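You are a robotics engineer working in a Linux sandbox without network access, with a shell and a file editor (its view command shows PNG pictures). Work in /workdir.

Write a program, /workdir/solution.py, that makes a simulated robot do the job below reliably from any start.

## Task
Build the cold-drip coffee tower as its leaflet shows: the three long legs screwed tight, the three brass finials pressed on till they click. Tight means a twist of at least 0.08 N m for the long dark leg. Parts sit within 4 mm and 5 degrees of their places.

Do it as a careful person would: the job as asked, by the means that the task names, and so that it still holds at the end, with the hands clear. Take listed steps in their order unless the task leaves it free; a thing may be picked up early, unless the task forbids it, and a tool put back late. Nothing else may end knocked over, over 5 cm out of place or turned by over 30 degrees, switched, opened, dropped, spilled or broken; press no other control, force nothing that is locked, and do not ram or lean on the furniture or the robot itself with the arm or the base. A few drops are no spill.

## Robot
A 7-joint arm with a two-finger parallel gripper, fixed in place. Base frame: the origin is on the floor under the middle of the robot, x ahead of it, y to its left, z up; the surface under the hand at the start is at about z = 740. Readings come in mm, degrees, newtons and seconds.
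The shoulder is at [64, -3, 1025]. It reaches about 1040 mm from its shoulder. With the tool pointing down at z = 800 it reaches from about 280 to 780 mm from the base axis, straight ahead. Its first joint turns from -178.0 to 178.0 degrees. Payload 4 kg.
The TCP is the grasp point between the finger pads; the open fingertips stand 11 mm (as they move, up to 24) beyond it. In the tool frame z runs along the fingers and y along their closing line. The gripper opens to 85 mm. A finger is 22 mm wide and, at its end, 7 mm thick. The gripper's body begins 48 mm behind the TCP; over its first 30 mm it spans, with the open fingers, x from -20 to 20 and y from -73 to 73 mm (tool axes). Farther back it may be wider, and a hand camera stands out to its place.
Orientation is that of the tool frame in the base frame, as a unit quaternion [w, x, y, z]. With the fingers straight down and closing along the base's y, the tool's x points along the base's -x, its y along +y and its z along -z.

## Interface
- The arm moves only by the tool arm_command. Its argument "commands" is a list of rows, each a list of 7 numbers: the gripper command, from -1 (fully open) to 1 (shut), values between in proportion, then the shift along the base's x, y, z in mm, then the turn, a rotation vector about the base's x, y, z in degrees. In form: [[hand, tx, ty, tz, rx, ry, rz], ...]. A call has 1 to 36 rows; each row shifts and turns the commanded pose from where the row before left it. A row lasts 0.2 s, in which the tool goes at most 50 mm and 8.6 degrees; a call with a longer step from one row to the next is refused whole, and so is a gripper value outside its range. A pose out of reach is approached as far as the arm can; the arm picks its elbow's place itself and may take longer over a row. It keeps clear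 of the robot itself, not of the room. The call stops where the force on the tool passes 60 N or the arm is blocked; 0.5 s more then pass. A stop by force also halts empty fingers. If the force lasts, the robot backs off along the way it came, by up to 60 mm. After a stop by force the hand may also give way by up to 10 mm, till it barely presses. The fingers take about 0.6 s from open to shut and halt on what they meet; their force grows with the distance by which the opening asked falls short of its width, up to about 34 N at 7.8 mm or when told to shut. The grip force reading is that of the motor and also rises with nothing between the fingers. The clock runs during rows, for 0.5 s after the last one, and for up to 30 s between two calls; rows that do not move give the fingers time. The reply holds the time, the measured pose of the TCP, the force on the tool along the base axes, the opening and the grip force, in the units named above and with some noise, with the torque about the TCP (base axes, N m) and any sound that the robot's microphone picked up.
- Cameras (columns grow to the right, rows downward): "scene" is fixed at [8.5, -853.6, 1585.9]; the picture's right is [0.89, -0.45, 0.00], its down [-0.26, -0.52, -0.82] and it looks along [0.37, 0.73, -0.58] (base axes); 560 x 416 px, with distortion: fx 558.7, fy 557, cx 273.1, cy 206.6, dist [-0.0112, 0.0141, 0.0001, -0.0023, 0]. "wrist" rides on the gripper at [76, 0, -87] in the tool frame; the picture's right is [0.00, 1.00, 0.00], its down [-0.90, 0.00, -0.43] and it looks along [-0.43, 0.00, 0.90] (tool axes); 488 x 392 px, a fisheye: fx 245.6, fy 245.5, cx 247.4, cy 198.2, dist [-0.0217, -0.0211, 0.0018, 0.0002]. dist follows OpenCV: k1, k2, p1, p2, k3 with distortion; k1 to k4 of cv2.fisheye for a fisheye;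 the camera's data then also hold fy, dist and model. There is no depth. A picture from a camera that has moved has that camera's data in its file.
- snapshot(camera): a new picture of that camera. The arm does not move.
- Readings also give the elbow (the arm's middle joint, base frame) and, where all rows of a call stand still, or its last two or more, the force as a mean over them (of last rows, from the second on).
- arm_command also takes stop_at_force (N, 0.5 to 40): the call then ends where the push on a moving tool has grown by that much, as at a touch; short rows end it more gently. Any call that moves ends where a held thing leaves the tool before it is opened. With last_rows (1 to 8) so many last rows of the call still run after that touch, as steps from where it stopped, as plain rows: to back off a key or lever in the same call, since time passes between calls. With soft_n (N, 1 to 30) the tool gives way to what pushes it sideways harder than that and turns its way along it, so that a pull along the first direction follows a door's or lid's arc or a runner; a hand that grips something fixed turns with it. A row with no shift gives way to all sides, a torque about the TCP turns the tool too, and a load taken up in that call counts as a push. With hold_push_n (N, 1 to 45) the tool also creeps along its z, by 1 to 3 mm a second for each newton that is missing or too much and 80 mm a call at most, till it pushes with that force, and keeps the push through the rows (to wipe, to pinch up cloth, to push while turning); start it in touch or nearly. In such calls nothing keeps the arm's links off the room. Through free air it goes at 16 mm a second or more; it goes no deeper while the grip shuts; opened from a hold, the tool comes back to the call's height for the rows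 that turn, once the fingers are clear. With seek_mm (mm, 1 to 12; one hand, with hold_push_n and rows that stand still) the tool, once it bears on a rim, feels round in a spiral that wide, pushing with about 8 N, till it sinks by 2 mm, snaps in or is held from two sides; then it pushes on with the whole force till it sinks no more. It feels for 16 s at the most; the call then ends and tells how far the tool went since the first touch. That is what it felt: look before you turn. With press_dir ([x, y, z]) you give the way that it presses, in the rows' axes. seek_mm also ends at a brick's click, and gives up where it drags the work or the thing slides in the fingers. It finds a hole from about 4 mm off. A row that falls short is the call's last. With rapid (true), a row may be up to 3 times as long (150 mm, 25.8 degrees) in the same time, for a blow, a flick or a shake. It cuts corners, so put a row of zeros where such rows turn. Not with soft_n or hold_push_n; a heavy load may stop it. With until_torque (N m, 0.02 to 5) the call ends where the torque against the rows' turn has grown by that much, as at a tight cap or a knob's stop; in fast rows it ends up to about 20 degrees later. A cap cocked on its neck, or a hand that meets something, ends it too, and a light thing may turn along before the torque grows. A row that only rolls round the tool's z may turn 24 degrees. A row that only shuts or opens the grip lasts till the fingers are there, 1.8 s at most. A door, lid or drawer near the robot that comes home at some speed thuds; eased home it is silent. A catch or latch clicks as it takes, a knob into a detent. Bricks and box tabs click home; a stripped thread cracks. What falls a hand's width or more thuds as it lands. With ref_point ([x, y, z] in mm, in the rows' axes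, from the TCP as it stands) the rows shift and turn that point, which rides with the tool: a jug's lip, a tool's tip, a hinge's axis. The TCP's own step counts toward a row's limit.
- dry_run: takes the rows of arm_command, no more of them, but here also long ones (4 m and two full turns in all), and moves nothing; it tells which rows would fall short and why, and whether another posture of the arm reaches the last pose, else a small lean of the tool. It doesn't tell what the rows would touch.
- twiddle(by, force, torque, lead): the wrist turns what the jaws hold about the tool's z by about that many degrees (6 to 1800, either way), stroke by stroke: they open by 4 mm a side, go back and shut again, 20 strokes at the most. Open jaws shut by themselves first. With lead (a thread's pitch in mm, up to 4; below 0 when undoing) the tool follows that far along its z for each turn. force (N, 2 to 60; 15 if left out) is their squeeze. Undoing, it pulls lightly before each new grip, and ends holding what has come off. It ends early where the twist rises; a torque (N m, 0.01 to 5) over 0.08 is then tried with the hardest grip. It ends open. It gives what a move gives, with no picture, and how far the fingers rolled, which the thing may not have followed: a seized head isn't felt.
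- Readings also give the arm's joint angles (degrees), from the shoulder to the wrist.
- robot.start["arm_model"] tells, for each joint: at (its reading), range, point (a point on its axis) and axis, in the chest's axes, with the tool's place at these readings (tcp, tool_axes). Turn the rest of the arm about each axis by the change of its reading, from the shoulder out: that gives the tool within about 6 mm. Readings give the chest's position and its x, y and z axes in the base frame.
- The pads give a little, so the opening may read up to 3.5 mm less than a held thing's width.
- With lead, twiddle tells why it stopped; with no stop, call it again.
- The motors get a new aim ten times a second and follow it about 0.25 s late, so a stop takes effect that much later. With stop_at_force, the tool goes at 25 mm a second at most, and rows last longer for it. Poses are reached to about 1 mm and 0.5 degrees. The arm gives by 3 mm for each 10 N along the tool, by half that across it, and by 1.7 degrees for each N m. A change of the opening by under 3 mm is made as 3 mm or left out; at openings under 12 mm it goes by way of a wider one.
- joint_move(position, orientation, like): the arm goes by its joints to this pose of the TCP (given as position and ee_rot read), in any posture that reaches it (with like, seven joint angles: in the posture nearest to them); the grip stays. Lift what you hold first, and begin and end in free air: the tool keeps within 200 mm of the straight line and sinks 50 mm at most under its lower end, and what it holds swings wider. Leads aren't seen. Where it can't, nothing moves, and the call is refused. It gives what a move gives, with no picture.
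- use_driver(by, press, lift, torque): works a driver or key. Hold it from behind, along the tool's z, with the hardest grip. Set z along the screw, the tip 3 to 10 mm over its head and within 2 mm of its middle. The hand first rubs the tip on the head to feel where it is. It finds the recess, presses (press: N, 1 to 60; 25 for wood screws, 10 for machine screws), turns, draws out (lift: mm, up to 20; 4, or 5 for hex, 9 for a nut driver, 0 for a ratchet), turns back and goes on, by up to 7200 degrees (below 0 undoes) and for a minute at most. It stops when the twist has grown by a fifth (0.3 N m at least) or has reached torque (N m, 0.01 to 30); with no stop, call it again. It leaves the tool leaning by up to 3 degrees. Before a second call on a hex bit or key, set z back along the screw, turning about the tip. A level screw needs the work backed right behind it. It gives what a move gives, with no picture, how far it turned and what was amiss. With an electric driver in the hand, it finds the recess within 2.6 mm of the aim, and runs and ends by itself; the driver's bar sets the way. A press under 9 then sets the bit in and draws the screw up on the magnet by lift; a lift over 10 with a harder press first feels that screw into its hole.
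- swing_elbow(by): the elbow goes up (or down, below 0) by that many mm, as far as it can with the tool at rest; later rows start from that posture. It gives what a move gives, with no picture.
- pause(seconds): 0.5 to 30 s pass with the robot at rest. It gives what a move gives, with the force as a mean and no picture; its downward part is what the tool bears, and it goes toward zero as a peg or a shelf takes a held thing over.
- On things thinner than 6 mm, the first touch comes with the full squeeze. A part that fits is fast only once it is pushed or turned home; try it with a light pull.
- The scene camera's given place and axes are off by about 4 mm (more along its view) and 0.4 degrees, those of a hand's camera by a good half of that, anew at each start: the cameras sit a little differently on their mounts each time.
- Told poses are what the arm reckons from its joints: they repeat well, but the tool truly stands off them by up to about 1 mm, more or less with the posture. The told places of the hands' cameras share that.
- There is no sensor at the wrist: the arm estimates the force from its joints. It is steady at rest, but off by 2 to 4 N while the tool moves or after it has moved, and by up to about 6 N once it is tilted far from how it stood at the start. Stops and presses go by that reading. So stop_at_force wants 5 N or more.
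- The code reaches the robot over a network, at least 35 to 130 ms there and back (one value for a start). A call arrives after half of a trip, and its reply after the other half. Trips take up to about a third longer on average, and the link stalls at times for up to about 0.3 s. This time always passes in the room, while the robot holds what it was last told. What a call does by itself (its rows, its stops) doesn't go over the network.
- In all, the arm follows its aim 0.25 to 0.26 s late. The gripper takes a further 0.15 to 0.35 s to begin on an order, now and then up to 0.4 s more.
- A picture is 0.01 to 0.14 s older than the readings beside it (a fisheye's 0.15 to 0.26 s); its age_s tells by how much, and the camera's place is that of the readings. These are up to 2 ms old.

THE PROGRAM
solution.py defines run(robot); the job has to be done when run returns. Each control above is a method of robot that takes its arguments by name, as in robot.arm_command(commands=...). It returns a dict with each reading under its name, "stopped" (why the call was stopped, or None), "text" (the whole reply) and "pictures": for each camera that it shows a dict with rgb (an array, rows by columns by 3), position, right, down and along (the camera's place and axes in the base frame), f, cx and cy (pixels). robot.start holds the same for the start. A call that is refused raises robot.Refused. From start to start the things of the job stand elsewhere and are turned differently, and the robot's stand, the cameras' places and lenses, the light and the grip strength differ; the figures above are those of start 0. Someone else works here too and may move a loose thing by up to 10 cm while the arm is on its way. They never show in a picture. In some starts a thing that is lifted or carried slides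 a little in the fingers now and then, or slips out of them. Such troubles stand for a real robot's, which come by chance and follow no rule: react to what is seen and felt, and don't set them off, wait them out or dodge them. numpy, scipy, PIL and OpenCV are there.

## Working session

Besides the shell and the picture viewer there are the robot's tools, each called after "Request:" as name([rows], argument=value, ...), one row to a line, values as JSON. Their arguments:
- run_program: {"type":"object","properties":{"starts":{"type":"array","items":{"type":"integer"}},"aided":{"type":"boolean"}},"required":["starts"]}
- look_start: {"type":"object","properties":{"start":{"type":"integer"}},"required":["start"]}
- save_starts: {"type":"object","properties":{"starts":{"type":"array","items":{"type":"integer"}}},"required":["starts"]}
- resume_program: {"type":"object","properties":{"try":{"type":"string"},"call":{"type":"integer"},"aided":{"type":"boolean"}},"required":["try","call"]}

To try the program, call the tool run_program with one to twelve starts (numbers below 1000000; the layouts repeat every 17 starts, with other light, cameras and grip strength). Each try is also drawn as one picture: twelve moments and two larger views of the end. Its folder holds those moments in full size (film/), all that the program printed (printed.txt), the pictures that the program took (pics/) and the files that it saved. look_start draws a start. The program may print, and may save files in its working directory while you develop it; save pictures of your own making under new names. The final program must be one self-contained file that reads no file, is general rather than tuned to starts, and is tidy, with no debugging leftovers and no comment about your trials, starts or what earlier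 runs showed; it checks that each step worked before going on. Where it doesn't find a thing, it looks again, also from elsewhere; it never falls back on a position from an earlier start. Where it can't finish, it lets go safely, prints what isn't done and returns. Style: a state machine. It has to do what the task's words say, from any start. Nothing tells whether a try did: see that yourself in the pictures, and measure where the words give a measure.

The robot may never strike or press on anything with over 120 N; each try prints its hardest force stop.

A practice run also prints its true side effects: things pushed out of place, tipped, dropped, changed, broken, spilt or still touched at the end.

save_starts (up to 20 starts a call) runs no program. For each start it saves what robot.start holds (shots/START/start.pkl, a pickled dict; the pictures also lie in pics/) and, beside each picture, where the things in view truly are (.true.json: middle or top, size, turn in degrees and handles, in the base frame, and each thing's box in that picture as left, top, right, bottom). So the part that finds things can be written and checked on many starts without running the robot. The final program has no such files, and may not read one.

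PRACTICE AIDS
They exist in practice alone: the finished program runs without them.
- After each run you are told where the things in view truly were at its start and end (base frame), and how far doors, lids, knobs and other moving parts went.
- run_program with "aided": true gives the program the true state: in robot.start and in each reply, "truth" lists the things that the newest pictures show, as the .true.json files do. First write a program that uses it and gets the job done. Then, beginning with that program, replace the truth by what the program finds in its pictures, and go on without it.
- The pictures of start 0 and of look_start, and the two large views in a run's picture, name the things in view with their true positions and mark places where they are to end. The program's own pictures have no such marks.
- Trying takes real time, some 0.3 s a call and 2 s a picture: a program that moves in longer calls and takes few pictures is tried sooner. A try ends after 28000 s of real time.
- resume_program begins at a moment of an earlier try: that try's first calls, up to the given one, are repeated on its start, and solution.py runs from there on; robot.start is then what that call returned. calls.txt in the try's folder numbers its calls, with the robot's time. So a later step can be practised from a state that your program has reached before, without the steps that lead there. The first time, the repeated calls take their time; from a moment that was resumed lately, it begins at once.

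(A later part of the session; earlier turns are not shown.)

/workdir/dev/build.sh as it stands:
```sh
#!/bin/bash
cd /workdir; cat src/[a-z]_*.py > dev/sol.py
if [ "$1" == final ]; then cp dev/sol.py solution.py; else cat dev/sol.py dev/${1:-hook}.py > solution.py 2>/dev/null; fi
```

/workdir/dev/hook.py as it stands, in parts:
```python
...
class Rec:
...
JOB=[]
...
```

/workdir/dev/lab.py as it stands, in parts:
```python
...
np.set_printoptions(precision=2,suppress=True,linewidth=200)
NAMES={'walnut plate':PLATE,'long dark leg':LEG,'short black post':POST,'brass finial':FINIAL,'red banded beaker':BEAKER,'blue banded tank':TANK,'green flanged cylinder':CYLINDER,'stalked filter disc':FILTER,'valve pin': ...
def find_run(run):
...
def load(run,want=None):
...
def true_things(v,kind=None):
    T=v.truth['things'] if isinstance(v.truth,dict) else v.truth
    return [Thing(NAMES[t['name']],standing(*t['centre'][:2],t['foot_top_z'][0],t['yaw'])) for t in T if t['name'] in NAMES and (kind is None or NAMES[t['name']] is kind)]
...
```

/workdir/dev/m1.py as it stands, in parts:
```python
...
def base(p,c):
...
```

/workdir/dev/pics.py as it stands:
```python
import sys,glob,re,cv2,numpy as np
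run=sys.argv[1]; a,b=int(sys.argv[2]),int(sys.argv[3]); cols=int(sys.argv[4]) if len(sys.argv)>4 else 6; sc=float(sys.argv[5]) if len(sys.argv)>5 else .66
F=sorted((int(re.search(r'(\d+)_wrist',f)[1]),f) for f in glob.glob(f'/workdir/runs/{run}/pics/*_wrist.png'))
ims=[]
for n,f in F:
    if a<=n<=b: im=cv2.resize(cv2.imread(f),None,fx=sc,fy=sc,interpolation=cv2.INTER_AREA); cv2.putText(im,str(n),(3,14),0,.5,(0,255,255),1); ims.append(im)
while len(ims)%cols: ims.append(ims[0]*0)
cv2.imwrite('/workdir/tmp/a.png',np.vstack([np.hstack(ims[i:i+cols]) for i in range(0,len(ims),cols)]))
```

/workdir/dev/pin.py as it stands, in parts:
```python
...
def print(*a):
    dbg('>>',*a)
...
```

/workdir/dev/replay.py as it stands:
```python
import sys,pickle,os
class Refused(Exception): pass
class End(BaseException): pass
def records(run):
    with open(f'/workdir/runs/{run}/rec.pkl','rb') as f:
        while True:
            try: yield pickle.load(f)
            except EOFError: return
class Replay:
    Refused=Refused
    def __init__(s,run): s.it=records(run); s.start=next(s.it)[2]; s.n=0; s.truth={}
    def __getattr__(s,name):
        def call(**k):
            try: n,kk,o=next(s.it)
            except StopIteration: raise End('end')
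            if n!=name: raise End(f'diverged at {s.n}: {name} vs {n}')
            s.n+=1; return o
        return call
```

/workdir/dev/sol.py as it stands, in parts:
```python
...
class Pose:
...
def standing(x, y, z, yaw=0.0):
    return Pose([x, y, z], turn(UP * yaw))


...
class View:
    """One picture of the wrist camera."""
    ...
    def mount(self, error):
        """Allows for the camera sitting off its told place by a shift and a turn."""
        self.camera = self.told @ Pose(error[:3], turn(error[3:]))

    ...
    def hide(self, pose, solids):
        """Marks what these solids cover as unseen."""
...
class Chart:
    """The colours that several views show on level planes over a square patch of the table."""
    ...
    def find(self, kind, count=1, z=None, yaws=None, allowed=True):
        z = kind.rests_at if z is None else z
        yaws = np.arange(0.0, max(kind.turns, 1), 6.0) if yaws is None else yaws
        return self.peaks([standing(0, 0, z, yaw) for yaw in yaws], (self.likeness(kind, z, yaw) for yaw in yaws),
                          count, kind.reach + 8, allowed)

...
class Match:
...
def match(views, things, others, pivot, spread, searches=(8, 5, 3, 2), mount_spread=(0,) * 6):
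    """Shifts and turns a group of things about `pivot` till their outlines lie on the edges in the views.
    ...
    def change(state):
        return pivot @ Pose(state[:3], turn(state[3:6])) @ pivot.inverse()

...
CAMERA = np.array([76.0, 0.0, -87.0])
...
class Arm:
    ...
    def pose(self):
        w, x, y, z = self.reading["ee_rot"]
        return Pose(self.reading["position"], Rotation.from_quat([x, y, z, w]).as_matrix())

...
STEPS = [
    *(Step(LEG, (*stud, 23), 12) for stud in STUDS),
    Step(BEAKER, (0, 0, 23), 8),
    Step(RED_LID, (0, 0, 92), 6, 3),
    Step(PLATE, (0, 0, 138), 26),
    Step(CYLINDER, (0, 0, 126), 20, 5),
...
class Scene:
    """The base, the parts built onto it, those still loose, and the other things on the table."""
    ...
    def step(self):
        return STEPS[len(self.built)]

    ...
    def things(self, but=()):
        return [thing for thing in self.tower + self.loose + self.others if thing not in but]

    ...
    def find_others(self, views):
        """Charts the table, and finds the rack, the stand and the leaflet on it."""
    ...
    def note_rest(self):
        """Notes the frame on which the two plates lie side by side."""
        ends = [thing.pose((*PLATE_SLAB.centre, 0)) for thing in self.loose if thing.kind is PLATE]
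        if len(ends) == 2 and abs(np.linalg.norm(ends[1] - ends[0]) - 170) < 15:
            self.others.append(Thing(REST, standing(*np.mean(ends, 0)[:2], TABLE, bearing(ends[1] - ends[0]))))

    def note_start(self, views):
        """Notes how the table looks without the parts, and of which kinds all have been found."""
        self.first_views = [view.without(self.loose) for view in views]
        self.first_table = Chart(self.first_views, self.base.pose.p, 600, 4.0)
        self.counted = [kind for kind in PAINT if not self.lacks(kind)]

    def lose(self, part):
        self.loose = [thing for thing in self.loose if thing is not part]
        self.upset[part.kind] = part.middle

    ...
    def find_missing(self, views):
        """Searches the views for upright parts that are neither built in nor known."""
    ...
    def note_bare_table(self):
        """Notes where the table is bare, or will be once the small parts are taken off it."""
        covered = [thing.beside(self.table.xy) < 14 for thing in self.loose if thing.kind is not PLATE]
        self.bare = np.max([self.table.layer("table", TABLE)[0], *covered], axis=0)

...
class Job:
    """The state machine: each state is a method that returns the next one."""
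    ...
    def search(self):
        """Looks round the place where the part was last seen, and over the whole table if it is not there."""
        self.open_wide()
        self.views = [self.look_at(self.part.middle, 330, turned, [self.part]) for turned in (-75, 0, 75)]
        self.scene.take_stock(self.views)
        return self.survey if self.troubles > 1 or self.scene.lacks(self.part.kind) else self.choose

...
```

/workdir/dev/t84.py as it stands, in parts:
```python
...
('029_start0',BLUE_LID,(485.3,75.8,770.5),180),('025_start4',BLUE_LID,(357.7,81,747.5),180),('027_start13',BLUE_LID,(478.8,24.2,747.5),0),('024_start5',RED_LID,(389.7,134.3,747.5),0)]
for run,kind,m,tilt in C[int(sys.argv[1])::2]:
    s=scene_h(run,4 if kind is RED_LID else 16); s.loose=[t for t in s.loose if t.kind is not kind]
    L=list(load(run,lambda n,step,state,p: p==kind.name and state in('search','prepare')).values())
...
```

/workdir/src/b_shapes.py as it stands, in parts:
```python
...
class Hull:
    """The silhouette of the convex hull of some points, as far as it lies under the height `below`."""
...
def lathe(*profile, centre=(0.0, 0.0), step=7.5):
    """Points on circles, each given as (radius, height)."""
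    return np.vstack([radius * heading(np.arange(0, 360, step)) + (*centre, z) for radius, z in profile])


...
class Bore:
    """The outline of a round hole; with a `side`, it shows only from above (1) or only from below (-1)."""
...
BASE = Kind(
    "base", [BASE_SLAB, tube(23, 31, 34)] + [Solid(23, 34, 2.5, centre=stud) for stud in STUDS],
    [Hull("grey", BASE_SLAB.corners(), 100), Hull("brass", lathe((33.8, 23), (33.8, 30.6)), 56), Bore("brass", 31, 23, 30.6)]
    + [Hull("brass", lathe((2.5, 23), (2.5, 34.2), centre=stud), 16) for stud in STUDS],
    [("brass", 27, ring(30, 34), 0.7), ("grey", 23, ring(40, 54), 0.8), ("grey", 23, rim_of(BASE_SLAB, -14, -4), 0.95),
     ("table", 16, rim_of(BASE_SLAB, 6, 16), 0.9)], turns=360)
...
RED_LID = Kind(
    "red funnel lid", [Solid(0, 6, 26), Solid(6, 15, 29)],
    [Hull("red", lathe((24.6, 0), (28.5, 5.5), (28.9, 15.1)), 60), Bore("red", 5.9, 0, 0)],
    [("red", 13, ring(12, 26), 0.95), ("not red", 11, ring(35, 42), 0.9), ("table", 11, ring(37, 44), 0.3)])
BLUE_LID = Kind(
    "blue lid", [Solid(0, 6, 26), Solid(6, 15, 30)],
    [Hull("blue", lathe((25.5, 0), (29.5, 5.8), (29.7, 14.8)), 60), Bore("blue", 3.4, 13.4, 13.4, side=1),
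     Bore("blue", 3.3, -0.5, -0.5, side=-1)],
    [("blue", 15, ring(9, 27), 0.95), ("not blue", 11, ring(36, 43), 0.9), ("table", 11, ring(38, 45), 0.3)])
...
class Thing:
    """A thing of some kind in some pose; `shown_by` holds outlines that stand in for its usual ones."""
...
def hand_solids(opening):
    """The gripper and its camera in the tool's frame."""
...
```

View /workdir/tmp/a.png

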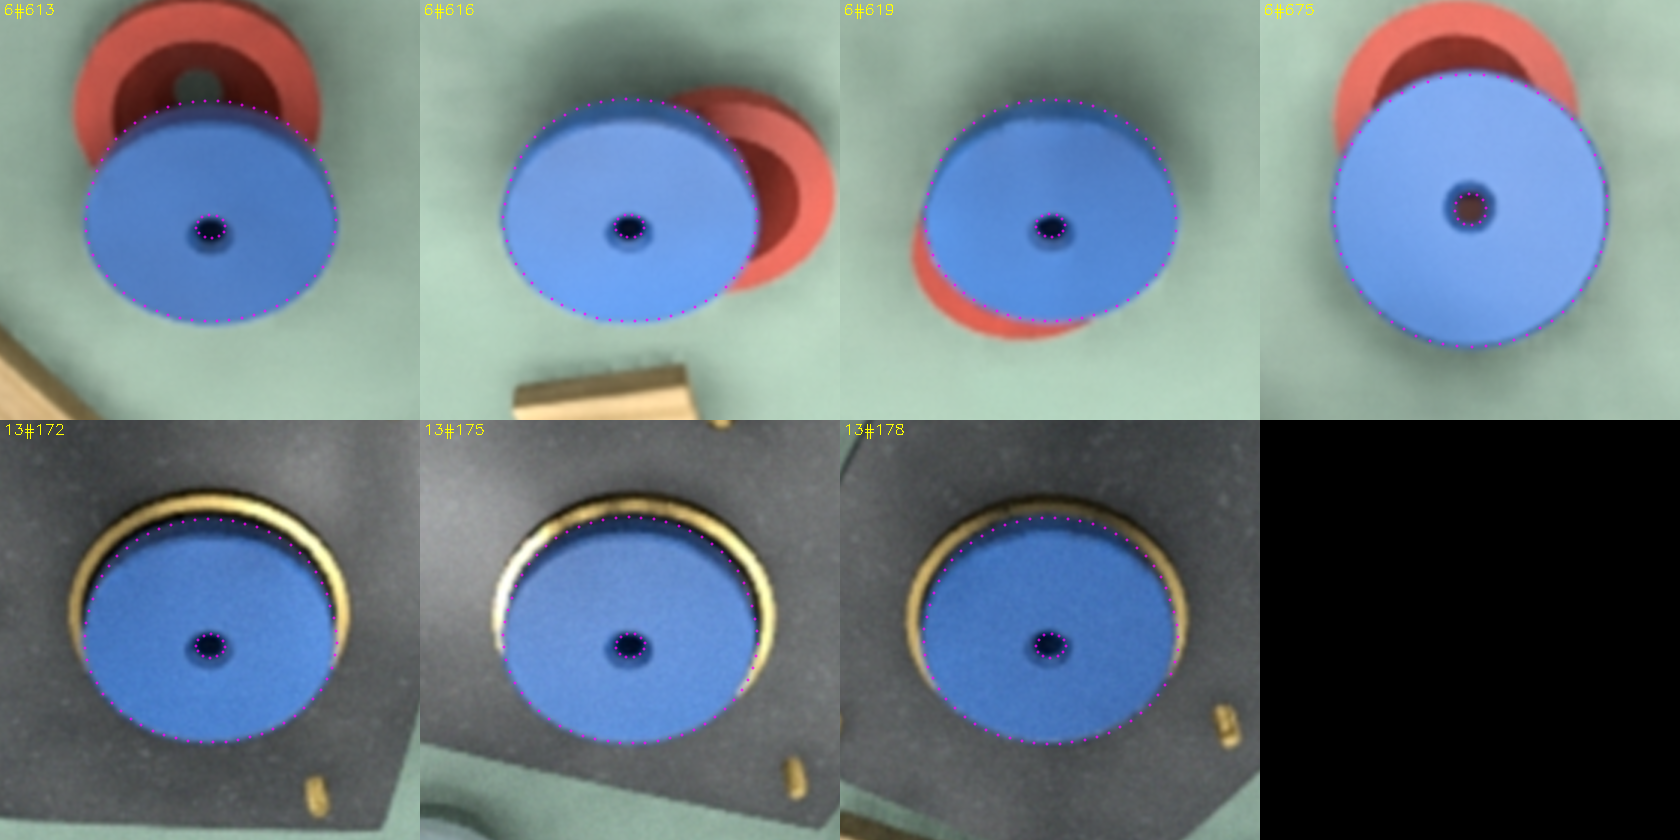

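```bash
cd /workdir/dev; sed -e 's/s=scene_h(run,4 if kind is RED_LID else 16)/s=scene_h(run,0)/' -e 's/in C\[int(sys.argv\[1\])::2\]/in C[3:6]/' t84.py > t86.py; cat > t87.py <<'E'
from lab import *
OLD={RED_LID:[Hull("red", lathe((26.2, 0), (29.1, 11), (29.1, 15)), 60), Bore("red", 5.9, 0, 0)],BLUE_LID:[Hull("blue", lathe((26, 0), (30, 12), (30, 14.5)), 60), Bore("blue", 3.4, 13, 13)]}
s=Scene()
for run in '020_start12 020_start13 020_start14 020_start15 020_start16 020_start3 019_start10 019_start11'.split():
    L=list(load(run,lambda n,step,state,p: p in('blue lid','red funnel lid') and state in('prepare','grasp','check')).values())
    for kind in OLD:
        out=[]
        for state,spread,se in (('prepare',(8,8,0,0,0,4),(9,5,3,2)),('grasp',(4,4,0,0,0,2),(8,5,3,2)),('check',(2,2,.5,2,2,2),(5,3,2,2))):
            V=[v for v in L if v.part==kind.name and v.state==state]; V=V[-2:] if state=='check' else V[:1]
            T=true_things(V[-1],kind) if V else []
            if not T: continue
            o=[]
            for sh in (OLD[kind],kind.outlines):
                r=max((match(V,[Thing(kind,T[0].pose,sh)],[],standing(*T[0].middle),np.multiply(spread,(1,1,1,1,1,0)),w) for w in (se,(3,2,2))),key=lambda r:r.met)
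                o.append((r.met/r.shown,r.change(T[0].middle)-T[0].middle,(r.change@T[0].pose).tilt))
            out.append(f'{state[:2]} {o[0][0]:.2f}->{o[1][0]:.2f} d{np.linalg.norm(o[0][1]-o[1][1]):.1f} e{np.linalg.norm(o[1][1]):.1f}'+(f' tilt {o[0][2]:.1f}->{o[1][2]:.1f}' if state=='check' else ''))
        print(run,kind.name[:4],' | '.join(out),flush=True)
E
(python t86.py > /tmp/o0 2>&1 & python t87.py > /tmp/o1 2>&1; wait); cat /tmp/o0 /tmp/o1 | cut -c1-200
```

```text
018_start6 blue lid search 3 true 0 est 0 score 0.73 [-0.13  0.12  0.29] own 0.87 flipped 0.63
018_start6 blue lid prepare 3 true 0 est 0 score 0.73 [0.2  0.1  0.85] own 0.90 flipped 0.52
021_start13 blue lid search 3 true 0 est 0 score 0.79 [ 0.69 -1.15  0.  ] own 0.78 flipped 0.80
021_start13 blue lid prepare 3 true 0 est 0 score 0.64 [0.02 0.15 0.  ] own 0.65 flipped 0.50
021_start4 blue lid search 3 true 0 est 0 score 0.71 [-0.01 -0.42  0.72] own 0.83 flipped 0.62
021_start4 blue lid prepare 3 true 0 est 0 score 0.77 [-0.03 -0.13  0.59] own 0.90 flipped 0.52
020_start12 red  pr 0.96->0.92 d0.1 e0.9 | gr 0.88->0.97 d0.1 e0.8 | ch 0.95->0.92 d0.1 e0.7 tilt 0.8->0.2
020_start12 blue pr 0.97->0.97 d0.3 e1.1 | gr 0.93->0.96 d0.1 e0.9 | ch 0.99->0.99 d0.2 e1.1 tilt 0.4->0.3
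020_start13 red  pr 1.00->1.00 d0.0 e0.9 | gr 0.83->1.00 d0.2 e1.4 | ch 1.00->0.98 d0.2 e1.6 tilt 0.5->0.5
020_start13 blue pr 1.00->0.97 d0.3 e1.5 | gr 0.85->0.99 d0.2 e1.4 | ch 0.92->0.88 d0.2 e0.5 tilt 0.3->0.7
020_start14 red  pr 1.00->0.99 d0.2 e0.2 | gr 0.85->0.99 d0.3 e0.3 | ch 1.00->1.00 d0.2 e0.6 tilt 0.5->0.6
020_start14 blue pr 1.00->0.93 d0.2 e0.8 | gr 0.78->0.99 d0.1 e0.7 | ch 0.99->0.99 d0.4 e0.4 tilt 0.5->0.6
020_start15 red  pr 1.00->1.00 d0.2 e0.5 | gr 0.88->0.99 d0.2 e0.7 | ch 1.00->0.99 d0.2 e0.6 tilt 0.5->0.8
020_start15 blue pr 0.97->0.97 d0.4 e1.2 | gr 0.82->0.97 d0.0 e1.5 | ch 0.98->0.92 d0.3 e0.6 tilt 0.3->0.7
020_start16 red  pr 1.00->0.97 d0.2 e0.3 | gr 0.89->0.97 d0.1 e0.2 | ch 1.00->0.98 d0.1 e0.9 tilt 0.3->0.4
020_start16 blue pr 1.00->0.99 d0.3 e1.5 | gr 0.83->0.97 d0.2 e1.1 | ch 1.00->1.00 d0.2 e0.7 tilt 0.2->0.2
020_start3 red  pr 1.00->1.00 d0.2 e0.8 | gr 0.86->1.00 d0.1 e0.8 | ch 0.99->0.96 d0.1 e0.8 tilt 0.7->0.4
020_start3 blue pr 1.00->0.92 d0.2 e0.6 | gr 0.97->0.92 d0.0 e0.3 | ch 1.00->1.00 d0.2 e0.3 tilt 0.4->0.3
019_start10 red  pr 1.00->1.00 d0.0 e0.7 | gr 1.00->1.00 d0.1 e0.8 | ch 1.00->0.98 d0.2 e1.4 tilt 0.5->0.5
019_start10 blue pr 1.00->1.00 d0.3 e0.5 | gr 0.81->1.00 d0.0 e0.4 | ch 1.00->1.00 d0.2 e1.5 tilt 0.2->0.6
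019_start11 red  pr 1.00->1.00 d0.1 e0.6 | gr 1.00->1.00 d0.0 e1.2 | ch 1.00->0.98 d0.2 e0.9 tilt 0.5->0.8
019_start11 blue pr 1.00->1.00 d0.3 e1.2 | gr 0.78->0.99 d0.0 e1.1 | ch 1.00->1.00 d0.3 e1.1 tilt 0.5->0.9
```

```bash
cd /workdir/dev; cat pin_tail.py | head -60; sed -n '1020,1046p' ../runs/034_start27/calls.txt | tr '\n' ';'; python pics.py 034_start27 1060 1145 6 0.6
```

```text
# ---- the valve pin alone, from a moment just before it
KNOWN={526:((526.0,195.0),(1.4,-0.54,-4.12,-0.13,0.09,-0.18)),624:((624.3,196.0),(0.21,2.46,0.83,0.31,0.17,-0.43))}
CASES=[-12,5,'lid',0]
_sw=find_swing
def find_swing(view,pin,pivot):
    r=_sw(view,pin,pivot); dbg('    swing',r,'#',JOB[0].robot.n); return r
_prep=Job.prepare
def prepare(s):
    r=_prep(s)
    if s.case and not isinstance(s.case,str) and s.plan and s.part.upright:
        m=np.array(s.plan.grip.middle,float); y=s.plan.tool.R[:,1]
        s.undo=Pose(m,turn(y*s.case))@Pose(-m); s.plan.tool=s.undo@s.plan.tool
    return r
Job.prepare=prepare
_carry=Job.carry
def carry(s):
    case,s.case=s.case,None
    if case=='stand':
        s.arm.rise(25,4.0); s.arm.grip(40); s.arm.rest(4); s.arm.rise(40); raise Trouble('dropped into the stand')
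    if case=='lid':
        s.arm.rise(20,4.0); s.travel(s.tool_at_goal(s.entry()+HEADROOM)); s.find_seat(s.inspect_hold())
        x=unit(s.arm.pose.R[:,0]*(1,1,0)); y=s.arm.pose.R[:,1]; T=s.tool_at_goal(s.entry()); head=(T@s.hold)(s.plan.grip.middle)
        R=turn(np.cross(-UP,x)*30); T=Pose(head,R)@Pose(-head)@T
        T=T.moved(-36*x-11*UP)
        s.arm.settle(T.moved(20*UP)); s.arm.feel(-22*UP)
        s.arm.feel(-30*UP+12*x,20.0,2.0); s.arm.feel(-44*UP+12*x,20.0,2.0); s.arm.feel(-20*UP,7.0)
        s.arm.heard=''; return s.release
    if case: s.hold=s.hold@s.undo; s.confirm_hold()
    return _carry(s)
Job.carry=carry
def run(robot):
    job=Job(Rec(robot)); JOB.append(job); sc=job.scene; job.case=None
    xy,mount=min(KNOWN.values(),key=lambda k:abs(k[0][0]-job.arm.pose.p[0])); job.mount_error=np.array(mount)
    job.arm.asked=job.arm.opening; job.arm.rise(30)
    job.arm.unfold(aloft(*SWEEP[0]).moved(20*UP)); V=[]
    for place in SWEEP:
        job.arm.follow([aloft(*place)],45); V.append(job.picture())
    l,p=Chart(V,xy,60,3.0).find(PLATE,z=971.)[0]; sc.base=Thing(BASE,standing(*xy,740,p.yaw))
    for st in STEPS[:17]: sc.built.append(Thing(st.kind,sc.seat()))
    dbg('tower',l,p.p,p.yaw,sc.follow_tower(V,(14,9,5,3,2)))
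    sc.find_others(V); sc.find_missing(V); sc.note_bare_table(); sc.note_start(V); job.views=V
    job.finish=lambda:None
    home=sc.loose[0].pose
    for case in CASES:
        dbg('=========== CASE',case); job.case=case; job.survey0=job.survey
        if len(sc.built)==18:
            part=sc.built.pop(); sc.loose.append(part); sc.upset={}; sc.ghosts=[]; part.pose=sc.seat()
            if case=='stand':
                job.part=part; job.case=None; job.prepare(); job.grasp(); job.arm.rise(110,4.0)
                job.shelf=home; job.travel(job.tool_at_goal(100)); job.arm.settle(job.tool_at_goal(64),job.hold.p); job.arm.feel(-30*UP)
                job.shelf=None; job.case='stand'
        state=job.carry if job.hold else job.choose
        while state:
            try: state=state()
            except (Trouble,job.robot.Refused) as t:
                print('trouble',t); job.troubles+=1; state=job.recover if job.troubles<=6 else None
        if len(sc.built)<18: break
1020 2140.2 s arm_command;1021 2141.2 s arm_command;1022 2142.2 s arm_command;1023 2143.2 s arm_command;1024 2144.2 s arm_command;1025 2145.2 s arm_command;1026 2146.2 s arm_command;1027 2147.9 s arm_command;1028 2148.9 s arm_command;1029 2149.9 s arm_command;1030 2150.9 s arm_command;1031 2151.9 s arm_command;1032 2152.9 s arm_command;1033 2153.9 s arm_command;1034 2154.9 s arm_command;1035 2156.3 s arm_command;1036 2157.1 s arm_command;1037 2158.1 s arm_command;1038 2158.1 s snapshot;1039 2160.2 s arm_command;1040 2168.2 s arm_command;1041 2169.2 s arm_command;1042 2170.8 s arm_command;1043 2172.3 s arm_command;1044 2178.1 s arm_command;1045 2179.1 s arm_command;1046 2179.2 s snapshot;
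```

View /workdir/tmp/a.png

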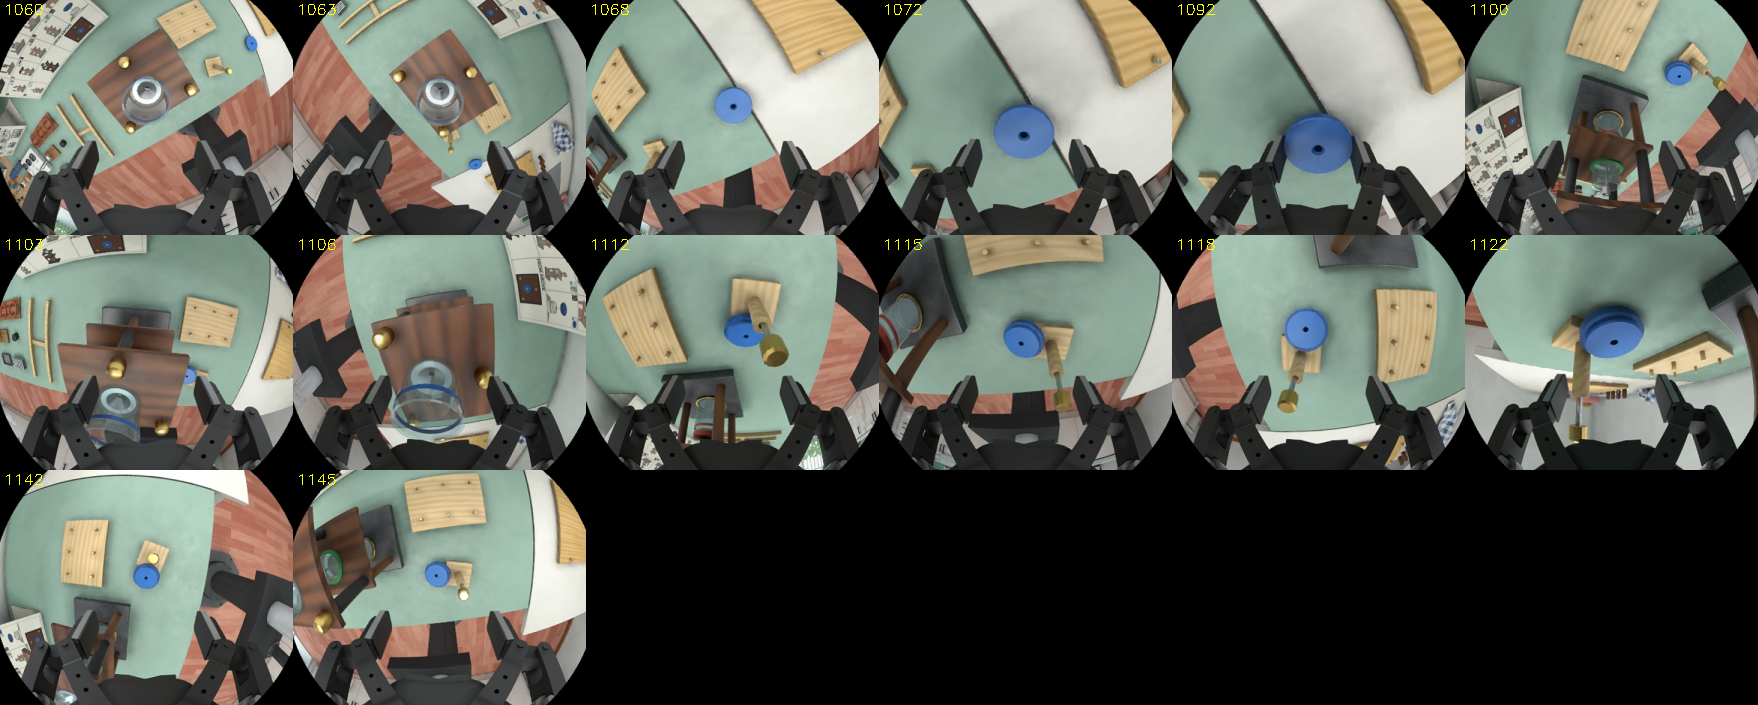

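```bash
cd /workdir/dev; cat > lid_tail.py <<'E'


# ---- go on from a moment of a final run, after a part has fallen
import json, glob, re
RUN,BUILT,NEAR='034_start27',16,(540,-70,800.)
def from_pic(n):
    d=json.load(open(f'/workdir/runs/{RUN}/pics/{n:03d}_wrist.json')); d['rgb']=np.ascontiguousarray(cv2.imread(f'/workdir/runs/{RUN}/pics/{n:03d}_wrist.png')[...,::-1])
    v=View(d,np.array([140,170,155.])); C=np.array([[0,1,0],[-.902,0,-.431],[-.431,0,.902]]).T
    U,_,W=np.linalg.svd(v.told.R@C.T); R=U@W; v.hide(Pose(v.told.p-R@CAMERA,R),hand_solids(85)); return v
def run(robot):
    job=Job(Rec(robot)); JOB.append(job); s=job.scene; job.arm.asked=job.arm.opening
    N=sorted(int(re.search(r'(\d+)_wrist',f)[1]) for f in glob.glob(f'/workdir/runs/{RUN}/pics/*_wrist.png'))
    V=[from_pic(n) for n in N if n>0][:17]
    s.base=Thing(BASE,Chart(V[:11],(520,0),680,4.0).find(BASE)[0][1]); s.find_others(V[:11]); s.find_missing(V[:11])
    r=match(V[11:],[s.base],s.things(but=[s.base]),s.base.pose,(10,10,0,0,0,5),(14,9,5,3,2,2),(3,3,3,.5,.5,.5))
    s.base.pose=r.change@s.base.pose; job.mount_error=r.mount
    for v in V: v.mount(r.mount)
    s.loose=[]; s.find_others(V); s.find_missing(V); s.note_rest(); s.note_bare_table(); s.note_start(V)
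    for st in STEPS[:BUILT]:
        s.loose.remove([t for t in s.loose if t.kind is st.kind][0]); s.built.append(Thing(st.kind,s.base.pose@Pose(st.place)))
    job.part=[t for t in s.loose if t.kind is s.step.kind][0]; job.part.pose=standing(*NEAR[:2],740); s.lose(job.part); job.troubles=1
    state=job.search
    while state:
        try: state=state()
        except (Trouble,job.robot.Refused) as t:
            print('trouble',t); job.troubles+=1; state=job.recover if job.troubles<=6 else None
E
cat hook.py lid_tail.py > lid.py; ./build.sh lid
```

```text
(no output)
```

Request:
resume_program(try="034_start27", call=1045, aided=true)

```text
start 27: the program ran to its end; ended at 2972 s after 410 calls; force stops 0; side effects: none; picture: runs/035_start27/film.png
truly, at the start (base frame, mm): walnut plate middle [507.0, 436.0, 762.0], turned -99.0 degrees; walnut plate middle [675.0, 410.0, 762.0], turned -99.0 degrees; short black post middle [660.0, -50.0, 806.0], turned -90.0 degrees; short black post middle [660.0, -105.0, 806.0], turned -90.0 degrees; short black post middle [660.0, -160.0, 806.0], turned -90.0 degrees; red banded beaker middle [680.0, 272.0, 777.0], turned -114.0 degrees; red funnel lid middle [827.0, -256.0, 747.0], turned 87.0 degrees; green flanged cylinder middle [494.0, 99.0, 769.0], turned -50.0 degrees; stalked filter disc middle [833.0, 15.0, 775.0], turned 110.0 degrees; blue banded tank middle [484.0, 1.0, 780.0], turned -134.0 degrees; blue tank lid middle [529.0, -300.0, 747.0], turned -13.0 degrees; valve pin middle [525.0, -103.0, 804.0], turned -104.0 degrees; long dark leg middle [730.0, -50.0, 824.0], turned -90.0 degrees; brass finial middle [536.0, -214.0, 750.0], turned -85.0 degrees; long dark leg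 middle [730.0, -105.0, 824.0], turned -90.0 degrees; brass finial middle [696.0, -248.0, 750.0], turned 125.0 degrees
truly, at the end (base frame, mm): walnut plate middle [637.0, 95.0, 975.0], turned -90.0 degrees; walnut plate middle [637.0, 95.0, 882.0], turned -90.0 degrees; short black post middle [683.0, 95.0, 938.0], turned -15.0 degrees; short black post middle [590.0, 34.0, 938.0], turned -29.0 degrees; short black post middle [590.0, 155.0, 938.0], turned -60.0 degrees; red banded beaker middle [625.0, 94.0, 800.0], turned 126.0 degrees; red funnel lid middle [626.0, 94.0, 839.0], turned 163.0 degrees; green flanged cylinder middle [625.0, 94.0, 895.0], turned -95.0 degrees; stalked filter disc middle [625.0, 93.0, 905.0], turned 124.0 degrees; blue banded tank middle [624.0, 95.0, 1003.0], turned -177.0 degrees; blue tank lid middle [624.0, 94.0, 1045.0], turned 68.0 degrees; valve pin middle [623.0, 94.0, 1017.0], turned -84.0 degrees; long dark leg middle [683.0, 95.0, 834.0], turned -15.0 degrees; brass finial middle [590.0, 34.0, 990.0], turned -50.0 degrees; long dark leg middle [590.0, 35.0, 834.0], turned -27.0 degrees; brass finial middle [590.0, 155.0, 990.0], turned 156.0 degrees
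```

```bash
cd /workdir; grep -v "    match" runs/035_start27/log.txt | cut -c1-190 | head -90; cd dev; python pics.py 035_start27 0 3000 8 0.48
```

```text
#0 t=2179 [16] search blue lid [662.2 -29.2 954.1] j 
    identify blue lid from [539.9 -72.1 767.5] score 0.73 middle [533.2 -70.  754.2] tilt 164 heading -102 10.2s true-est [-0.2  1.   1.8] z [738.0, 774.0] tilt 162
    identify blue lid from [509.9 -75.1 747.5] score 0.73 middle [533.2 -70.  754.2] tilt 164 heading -102 11.0s true-est [-0.2  1.   1.8] z [738.0, 774.0] tilt 162
    identify blue lid from [524.9 -45.1 747.5] score 0.73 middle [533.2 -70.  754.2] tilt 164 heading -102 9.0s true-est [-0.2  1.   1.8] z [738.0, 774.0] tilt 162
    loose 2 missing [] ['rack', 'stand', 'leaflet', 'shelf rest']
#10 t=2228 [16] prepare blue lid [554.5 -36.5 970.8] j 
    identify blue lid from [533.2 -70.  754.2] score 0.64 middle [533.8 -69.9 755.8] tilt 161 heading -100 15.3s true-est [-0.8  0.9  0.2] z [738.0, 774.0] tilt 162
    plan grip (0, 0, 10.5) yaw -70 lean 30 -> [ 539.4 -251.6  748. ] tilt 107 yaw -150 lean -59 1.3s
#21 t=2289 [16] grasp blue lid [531.  -64.1 835.6] j 
    #44 arm_command {} [531.0, -69.8, 774.1] F [-1.1, -2.1, 1.0] o 56.2 ['mean force: [-0.94, 0.33, 1.03]', 'stopped in row 1: the held thing left the tool 
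>> trouble the fingers did not close on the blue lid
#45 t=2339 [16] recover blue lid [531.  -69.8 774.1] j 
#48 t=2343 [16] search blue lid [531.1 -69.5 822.9] j 
    loose 2 missing [] ['rack', 'stand', 'leaflet', 'shelf rest']
#58 t=2363 [16] survey blue lid [548.2 -36.  978.6] j 
    loose 2 missing [] ['shelf rest', 'rack', 'stand', 'leaflet']
#94 t=2405 [16] prepare blue lid [ 296.3 -507.5 1129.7] j 
    identify blue lid from [533.3 -69.7 755.8] score 0.66 middle [534.7 -67.1 755.7] tilt 162 heading -102 14.4s true-est [-0.7  1.1  0.3] z [738.0, 773.0] tilt 162
    plan none
    plan none
    plan none
    plan none
    plan none
    plan none
    plan none
    plan none
    plan none
    plan none
    plan grip (0, 0, 10.5) yaw 108 lean -22 -> [ 535.5 -256.1  744. ] tilt 171 yaw 15 lean -4 2.3s
#106 t=2446 [16] grasp blue lid [532.2 -63.6 836.2] j 
    #123 arm_command {} [535.0, -68.2, 771.2] F [-1.8, 0.0, -2.9] o 58.7 ['mean force: [-2.79, 0.53, -1.82]', 'stopped in row 1: the held thing left the tool 
#125 t=2489 [16] draw_out blue lid [534.9 -68.2 771.3] j 
#128 t=2493 [16] carry blue lid [535.  -68.  791.6] j [-19  48 -38 106  68  54  48]
#132 t=2501 [16] put_down blue lid [ 529.6 -257.1  796.6] j 
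    #133 arm_command {'stop_at_force': 7.0} [530.5, -257.4, 766.8] F [-1.5, -2.3, -2.1] o 58.3 ["stopped in row 35: touch 
#133 t=2509 [16] release blue lid [ 530.5 -257.4  766.8] j 
#136 t=2512 [16] search blue lid [ 529.5 -257.2  792.1] j 
    loose 2 missing [] ['shelf rest', 'rack', 'stand', 'leaflet']
#146 t=2533 [16] survey blue lid [ 560.8 -230.2  971.1] j 
    loose 2 missing [] ['shelf rest', 'rack', 'stand', 'leaflet']
#182 t=2575 [16] prepare blue lid [ 296.9 -507.6 1129.9] j 
    identify blue lid from [ 535.5 -256.6  747.5] score 0.75 middle [ 536.1 -256.5  747.5] tilt 180 heading 0 1.3s true-est [-0.1  0.5  5.5] z [738.0, 767.0] tilt 169
    plan grip (0, 0, 10.5) yaw 75 lean 53 -> [ 535.5 -260.   748. ] tilt 72 yaw -150 lean -55 0.7s
#194 t=2616 [16] grasp blue lid [ 537.5 -250.6  828.6] j 
#219 t=2646 [16] draw_out blue lid [ 534.9 -262.9  762.3] j 
#222 t=2650 [16] carry blue lid [ 534.8 -262.6  781.7] j [-70  84 -58  55  12  82 111]
#227 t=2665 [16] put_down blue lid [ 521.5 -267.5  805.6] j 
    #234 arm_command {'stop_at_force': 7.0} [522.0, -268.5, 770.5] F [-0.3, -3.8, -0.4] o 58.3 ["stopped in row 5: touch 
#234 t=2679 [16] release blue lid [ 522.  -268.5  770.5] j 
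#237 t=2683 [16] search blue lid [ 521.3 -268.1  839.1] j 
    identify blue lid from [ 522.  -264.5  747.5] score 0.81 middle [ 516.9 -266.7  747.5] tilt 0 heading 0 0.3s true-est [ 0.1  0.7 -0.5] z [740.0, 755.0] tilt 0
    identify blue lid from [ 492.  -267.5  747.5] score 0.81 middle [ 516.9 -266.7  747.5] tilt 0 heading 0 0.2s true-est [ 0.1  0.7 -0.5] z [740.0, 755.0] tilt 0
    identify blue lid from [ 516.  -294.5  767.5] score 0.81 middle [ 516.9 -266.7  747.5] tilt 0 heading 0 0.3s true-est [ 0.1  0.7 -0.5] z [740.0, 755.0] tilt 0
    loose 2 missing [] ['shelf rest', 'rack', 'stand', 'leaflet']
#247 t=2703 [16] survey blue lid [ 561.5 -233.6  991.9] j 
    loose 2 missing [] ['shelf rest', 'rack', 'stand', 'leaflet']
#283 t=2745 [16] prepare blue lid [ 296.6 -507.7 1129.8] j 
    identify blue lid from [ 516.9 -266.7  747.5] score 0.86 middle [ 516.6 -266.5  747.5] tilt 0 heading 0 0.2s true-est [ 0.4  0.5 -0.5] z [740.0, 755.0] tilt 0
    plan grip (0, 0, 12) yaw -30 lean 0 -> [ 625.6   93.9 1037. ] tilt 0 yaw 15 lean 0 0.2s
#295 t=2782 [16] grasp blue lid [ 518.8 -262.5  828.4] j 
#305 t=2797 [16] draw_out blue lid [ 516.8 -267.1  765.8] j 
#308 t=2800 [16] carry blue lid [ 517.  -267.1  785.7] j [-42  48 -19  87  19  48 -14]
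#313 t=2813 [16] seat blue lid [ 625.6   95.2 1103.7] j [  0  42 -31  38  21 103  -3]
    #324 arm_command {'stop_at_force': 7.0} [625.0, 94.3, 1062.8] F [-3.5, -0.6, -0.4] o 59.8 ["stopped in row 16: touch 
#324 t=2833 [16] release blue lid [ 625.    94.3 1062.8] j 
#326 t=2835 [16] check blue lid [ 625.    94.3 1062.8] j 
    true-est [-0.4  0.7  0.5] z [1037.0, 1052.0] tilt 0
#334 t=2848 [16] accept blue lid [ 614.    84.6 1133.5] j 
#334 t=2848 [17] prepare valve pin [ 614.    84.6 1133.5] j 
    plan grip (0, 0, 98) yaw -30 lean 15 -> [624.4  93.3 964.5] tilt 0 yaw 15 lean 15 1.6s
#339 t=2859 [17] grasp valve pin [ 589.4 -119.3  971.5] j 
#361 t=2884 [17] carry valve pin [ 527.3 -109.   869.6] j [-20  28 -13 110  23  30 -40]
#366 t=2896 [17] seat valve pin [ 619.7   92.4 1204.8] j [ -6  29 -33  44  17  95  -3]
    #399 arm_command {'stop_at_force': 7.0} [618.7, 92.7, 1081.7] F [-2.2, -2.0, -0.1] o 17.6 ["stopped in row 24: touch 
#399 t=2949 [17] release valve pin [ 618.7   92.7 1081.7] j 
#401 t=2951 [17] check valve pin [ 618.7   92.6 1081.7] j 
    true-est [0.3 1.  0. ] z [964.0, 1069.0] tilt 0
#409 t=2966 [17] accept valve pin [ 606.    68.7 1146.5] j 
#409 t=2966 [18] finish  [ 606.    68.7 1146.5] j 
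>> the tower is built
```

View /workdir/tmp/a.png

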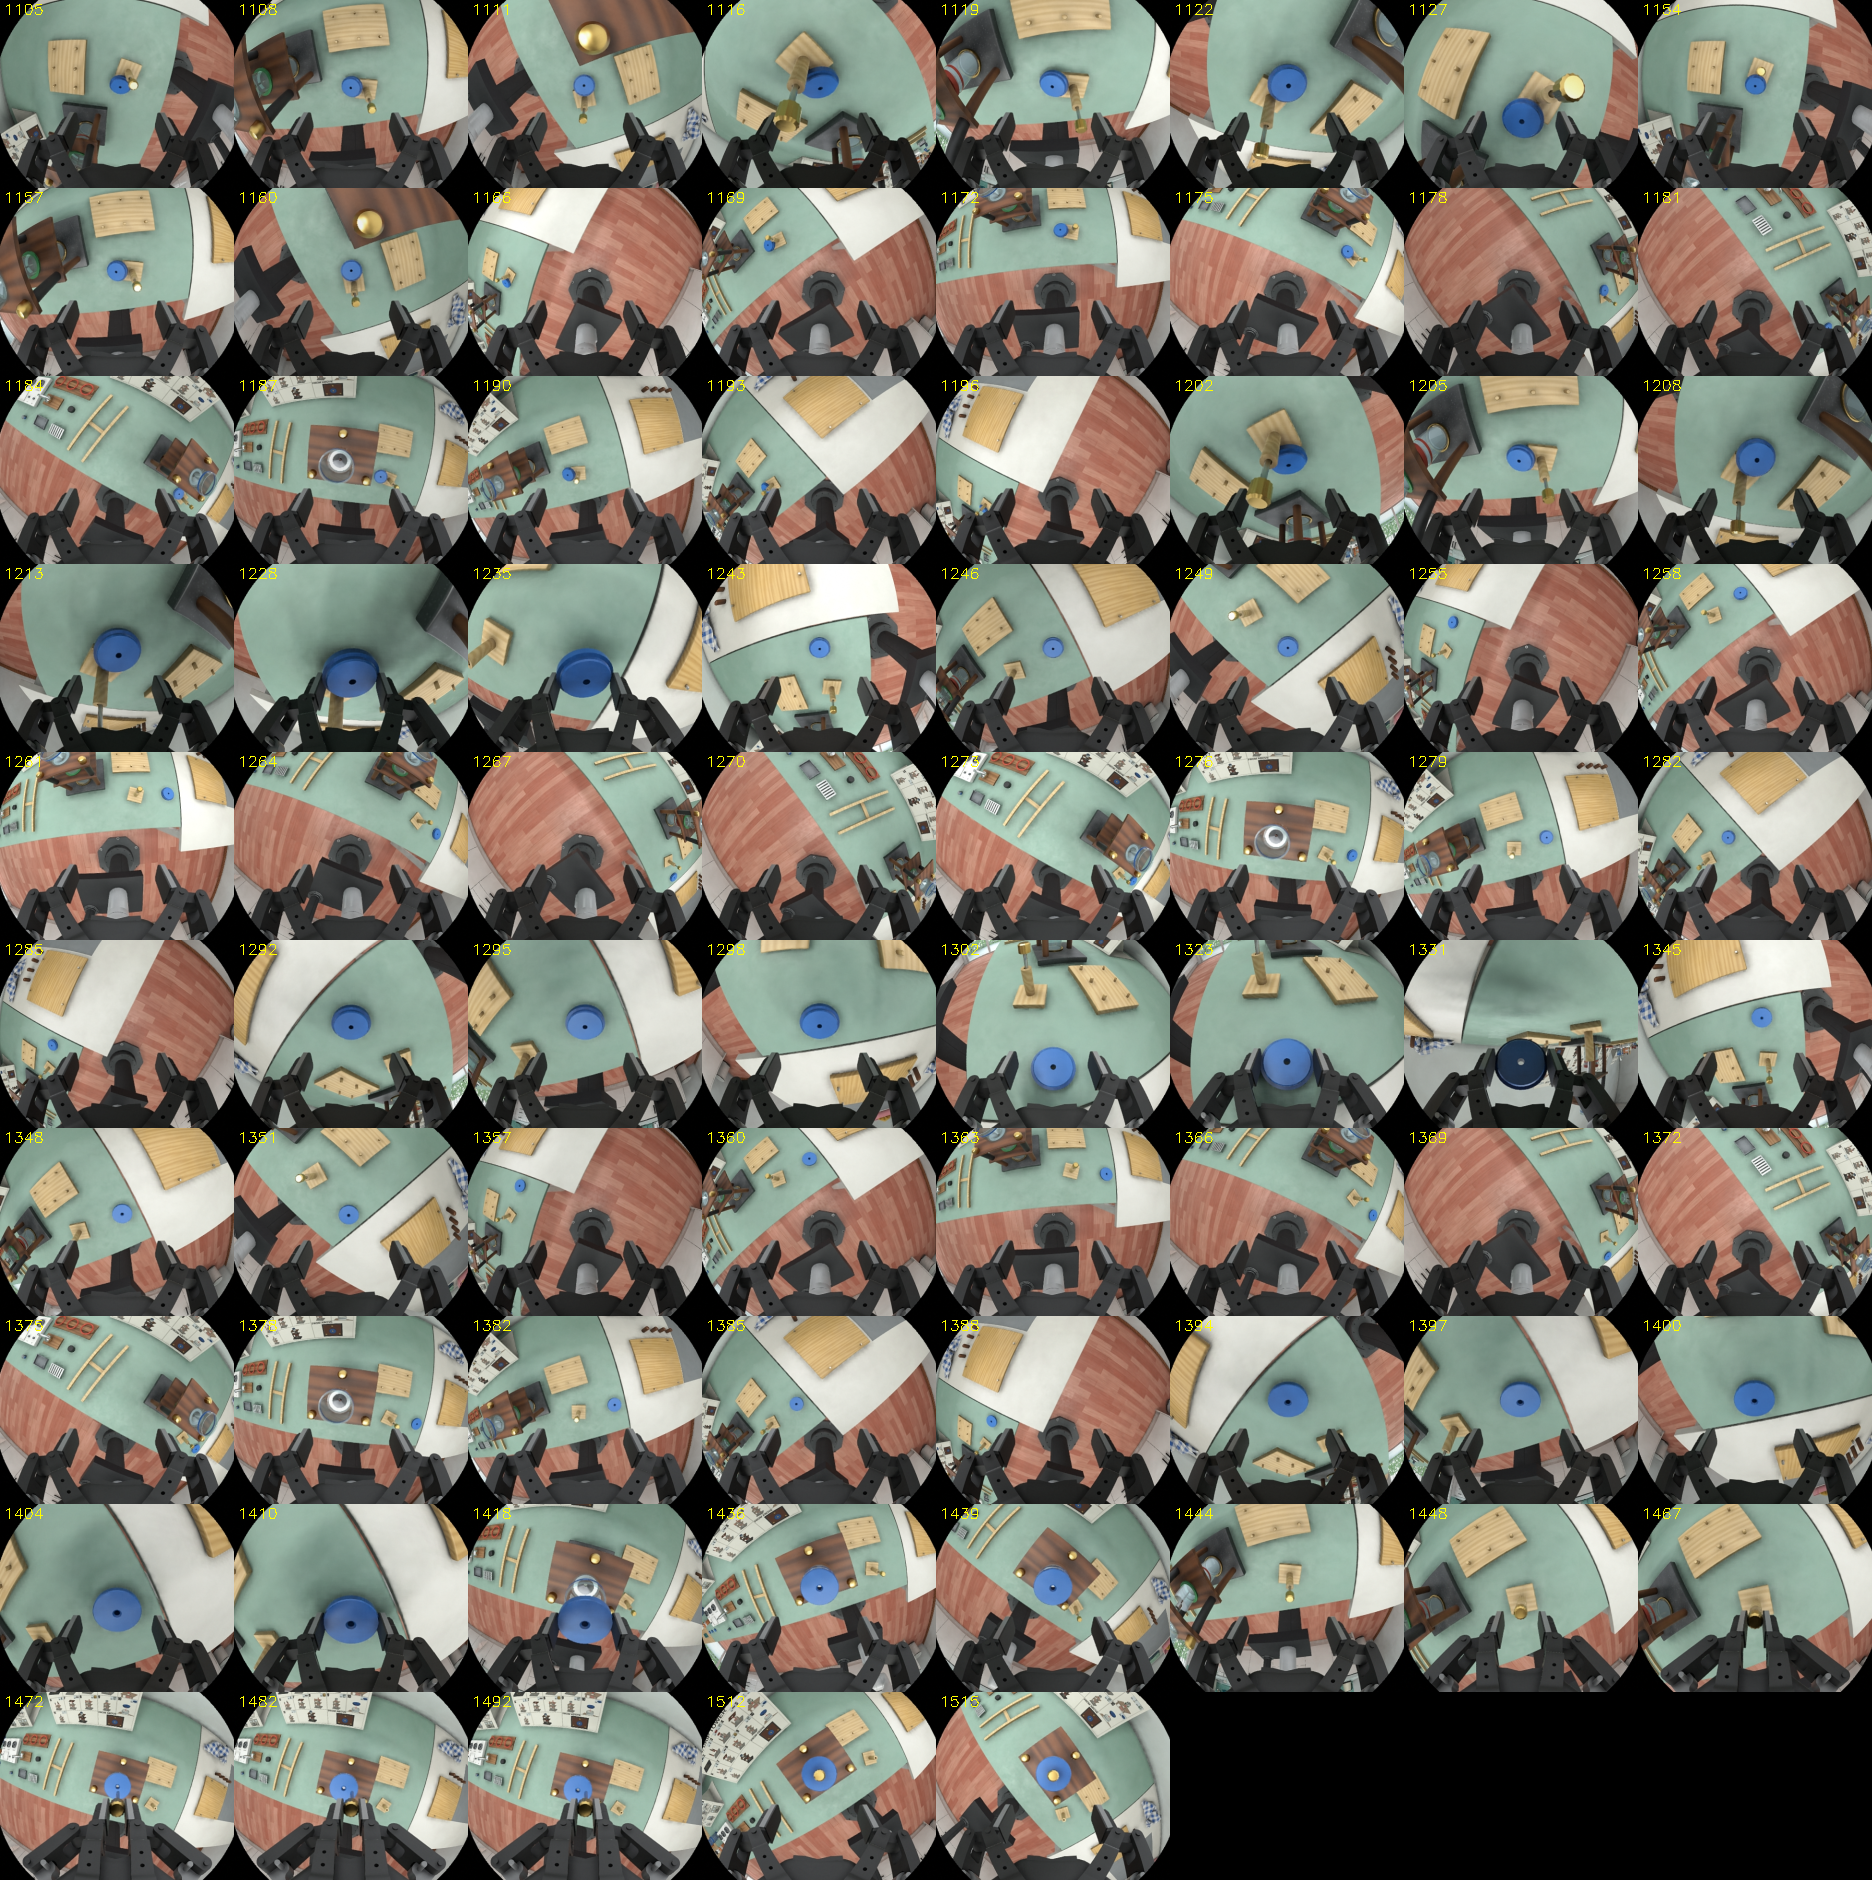

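```bash
cd /workdir/dev; ./build.sh final; rm -rf src_v10; cp -r ../src src_v10; cd ..; awk 'length>130' solution.py | wc -l; grep -n "blind" solution.py; python -c "import solution"; rm -rf __pycache__
```

```text
0
```

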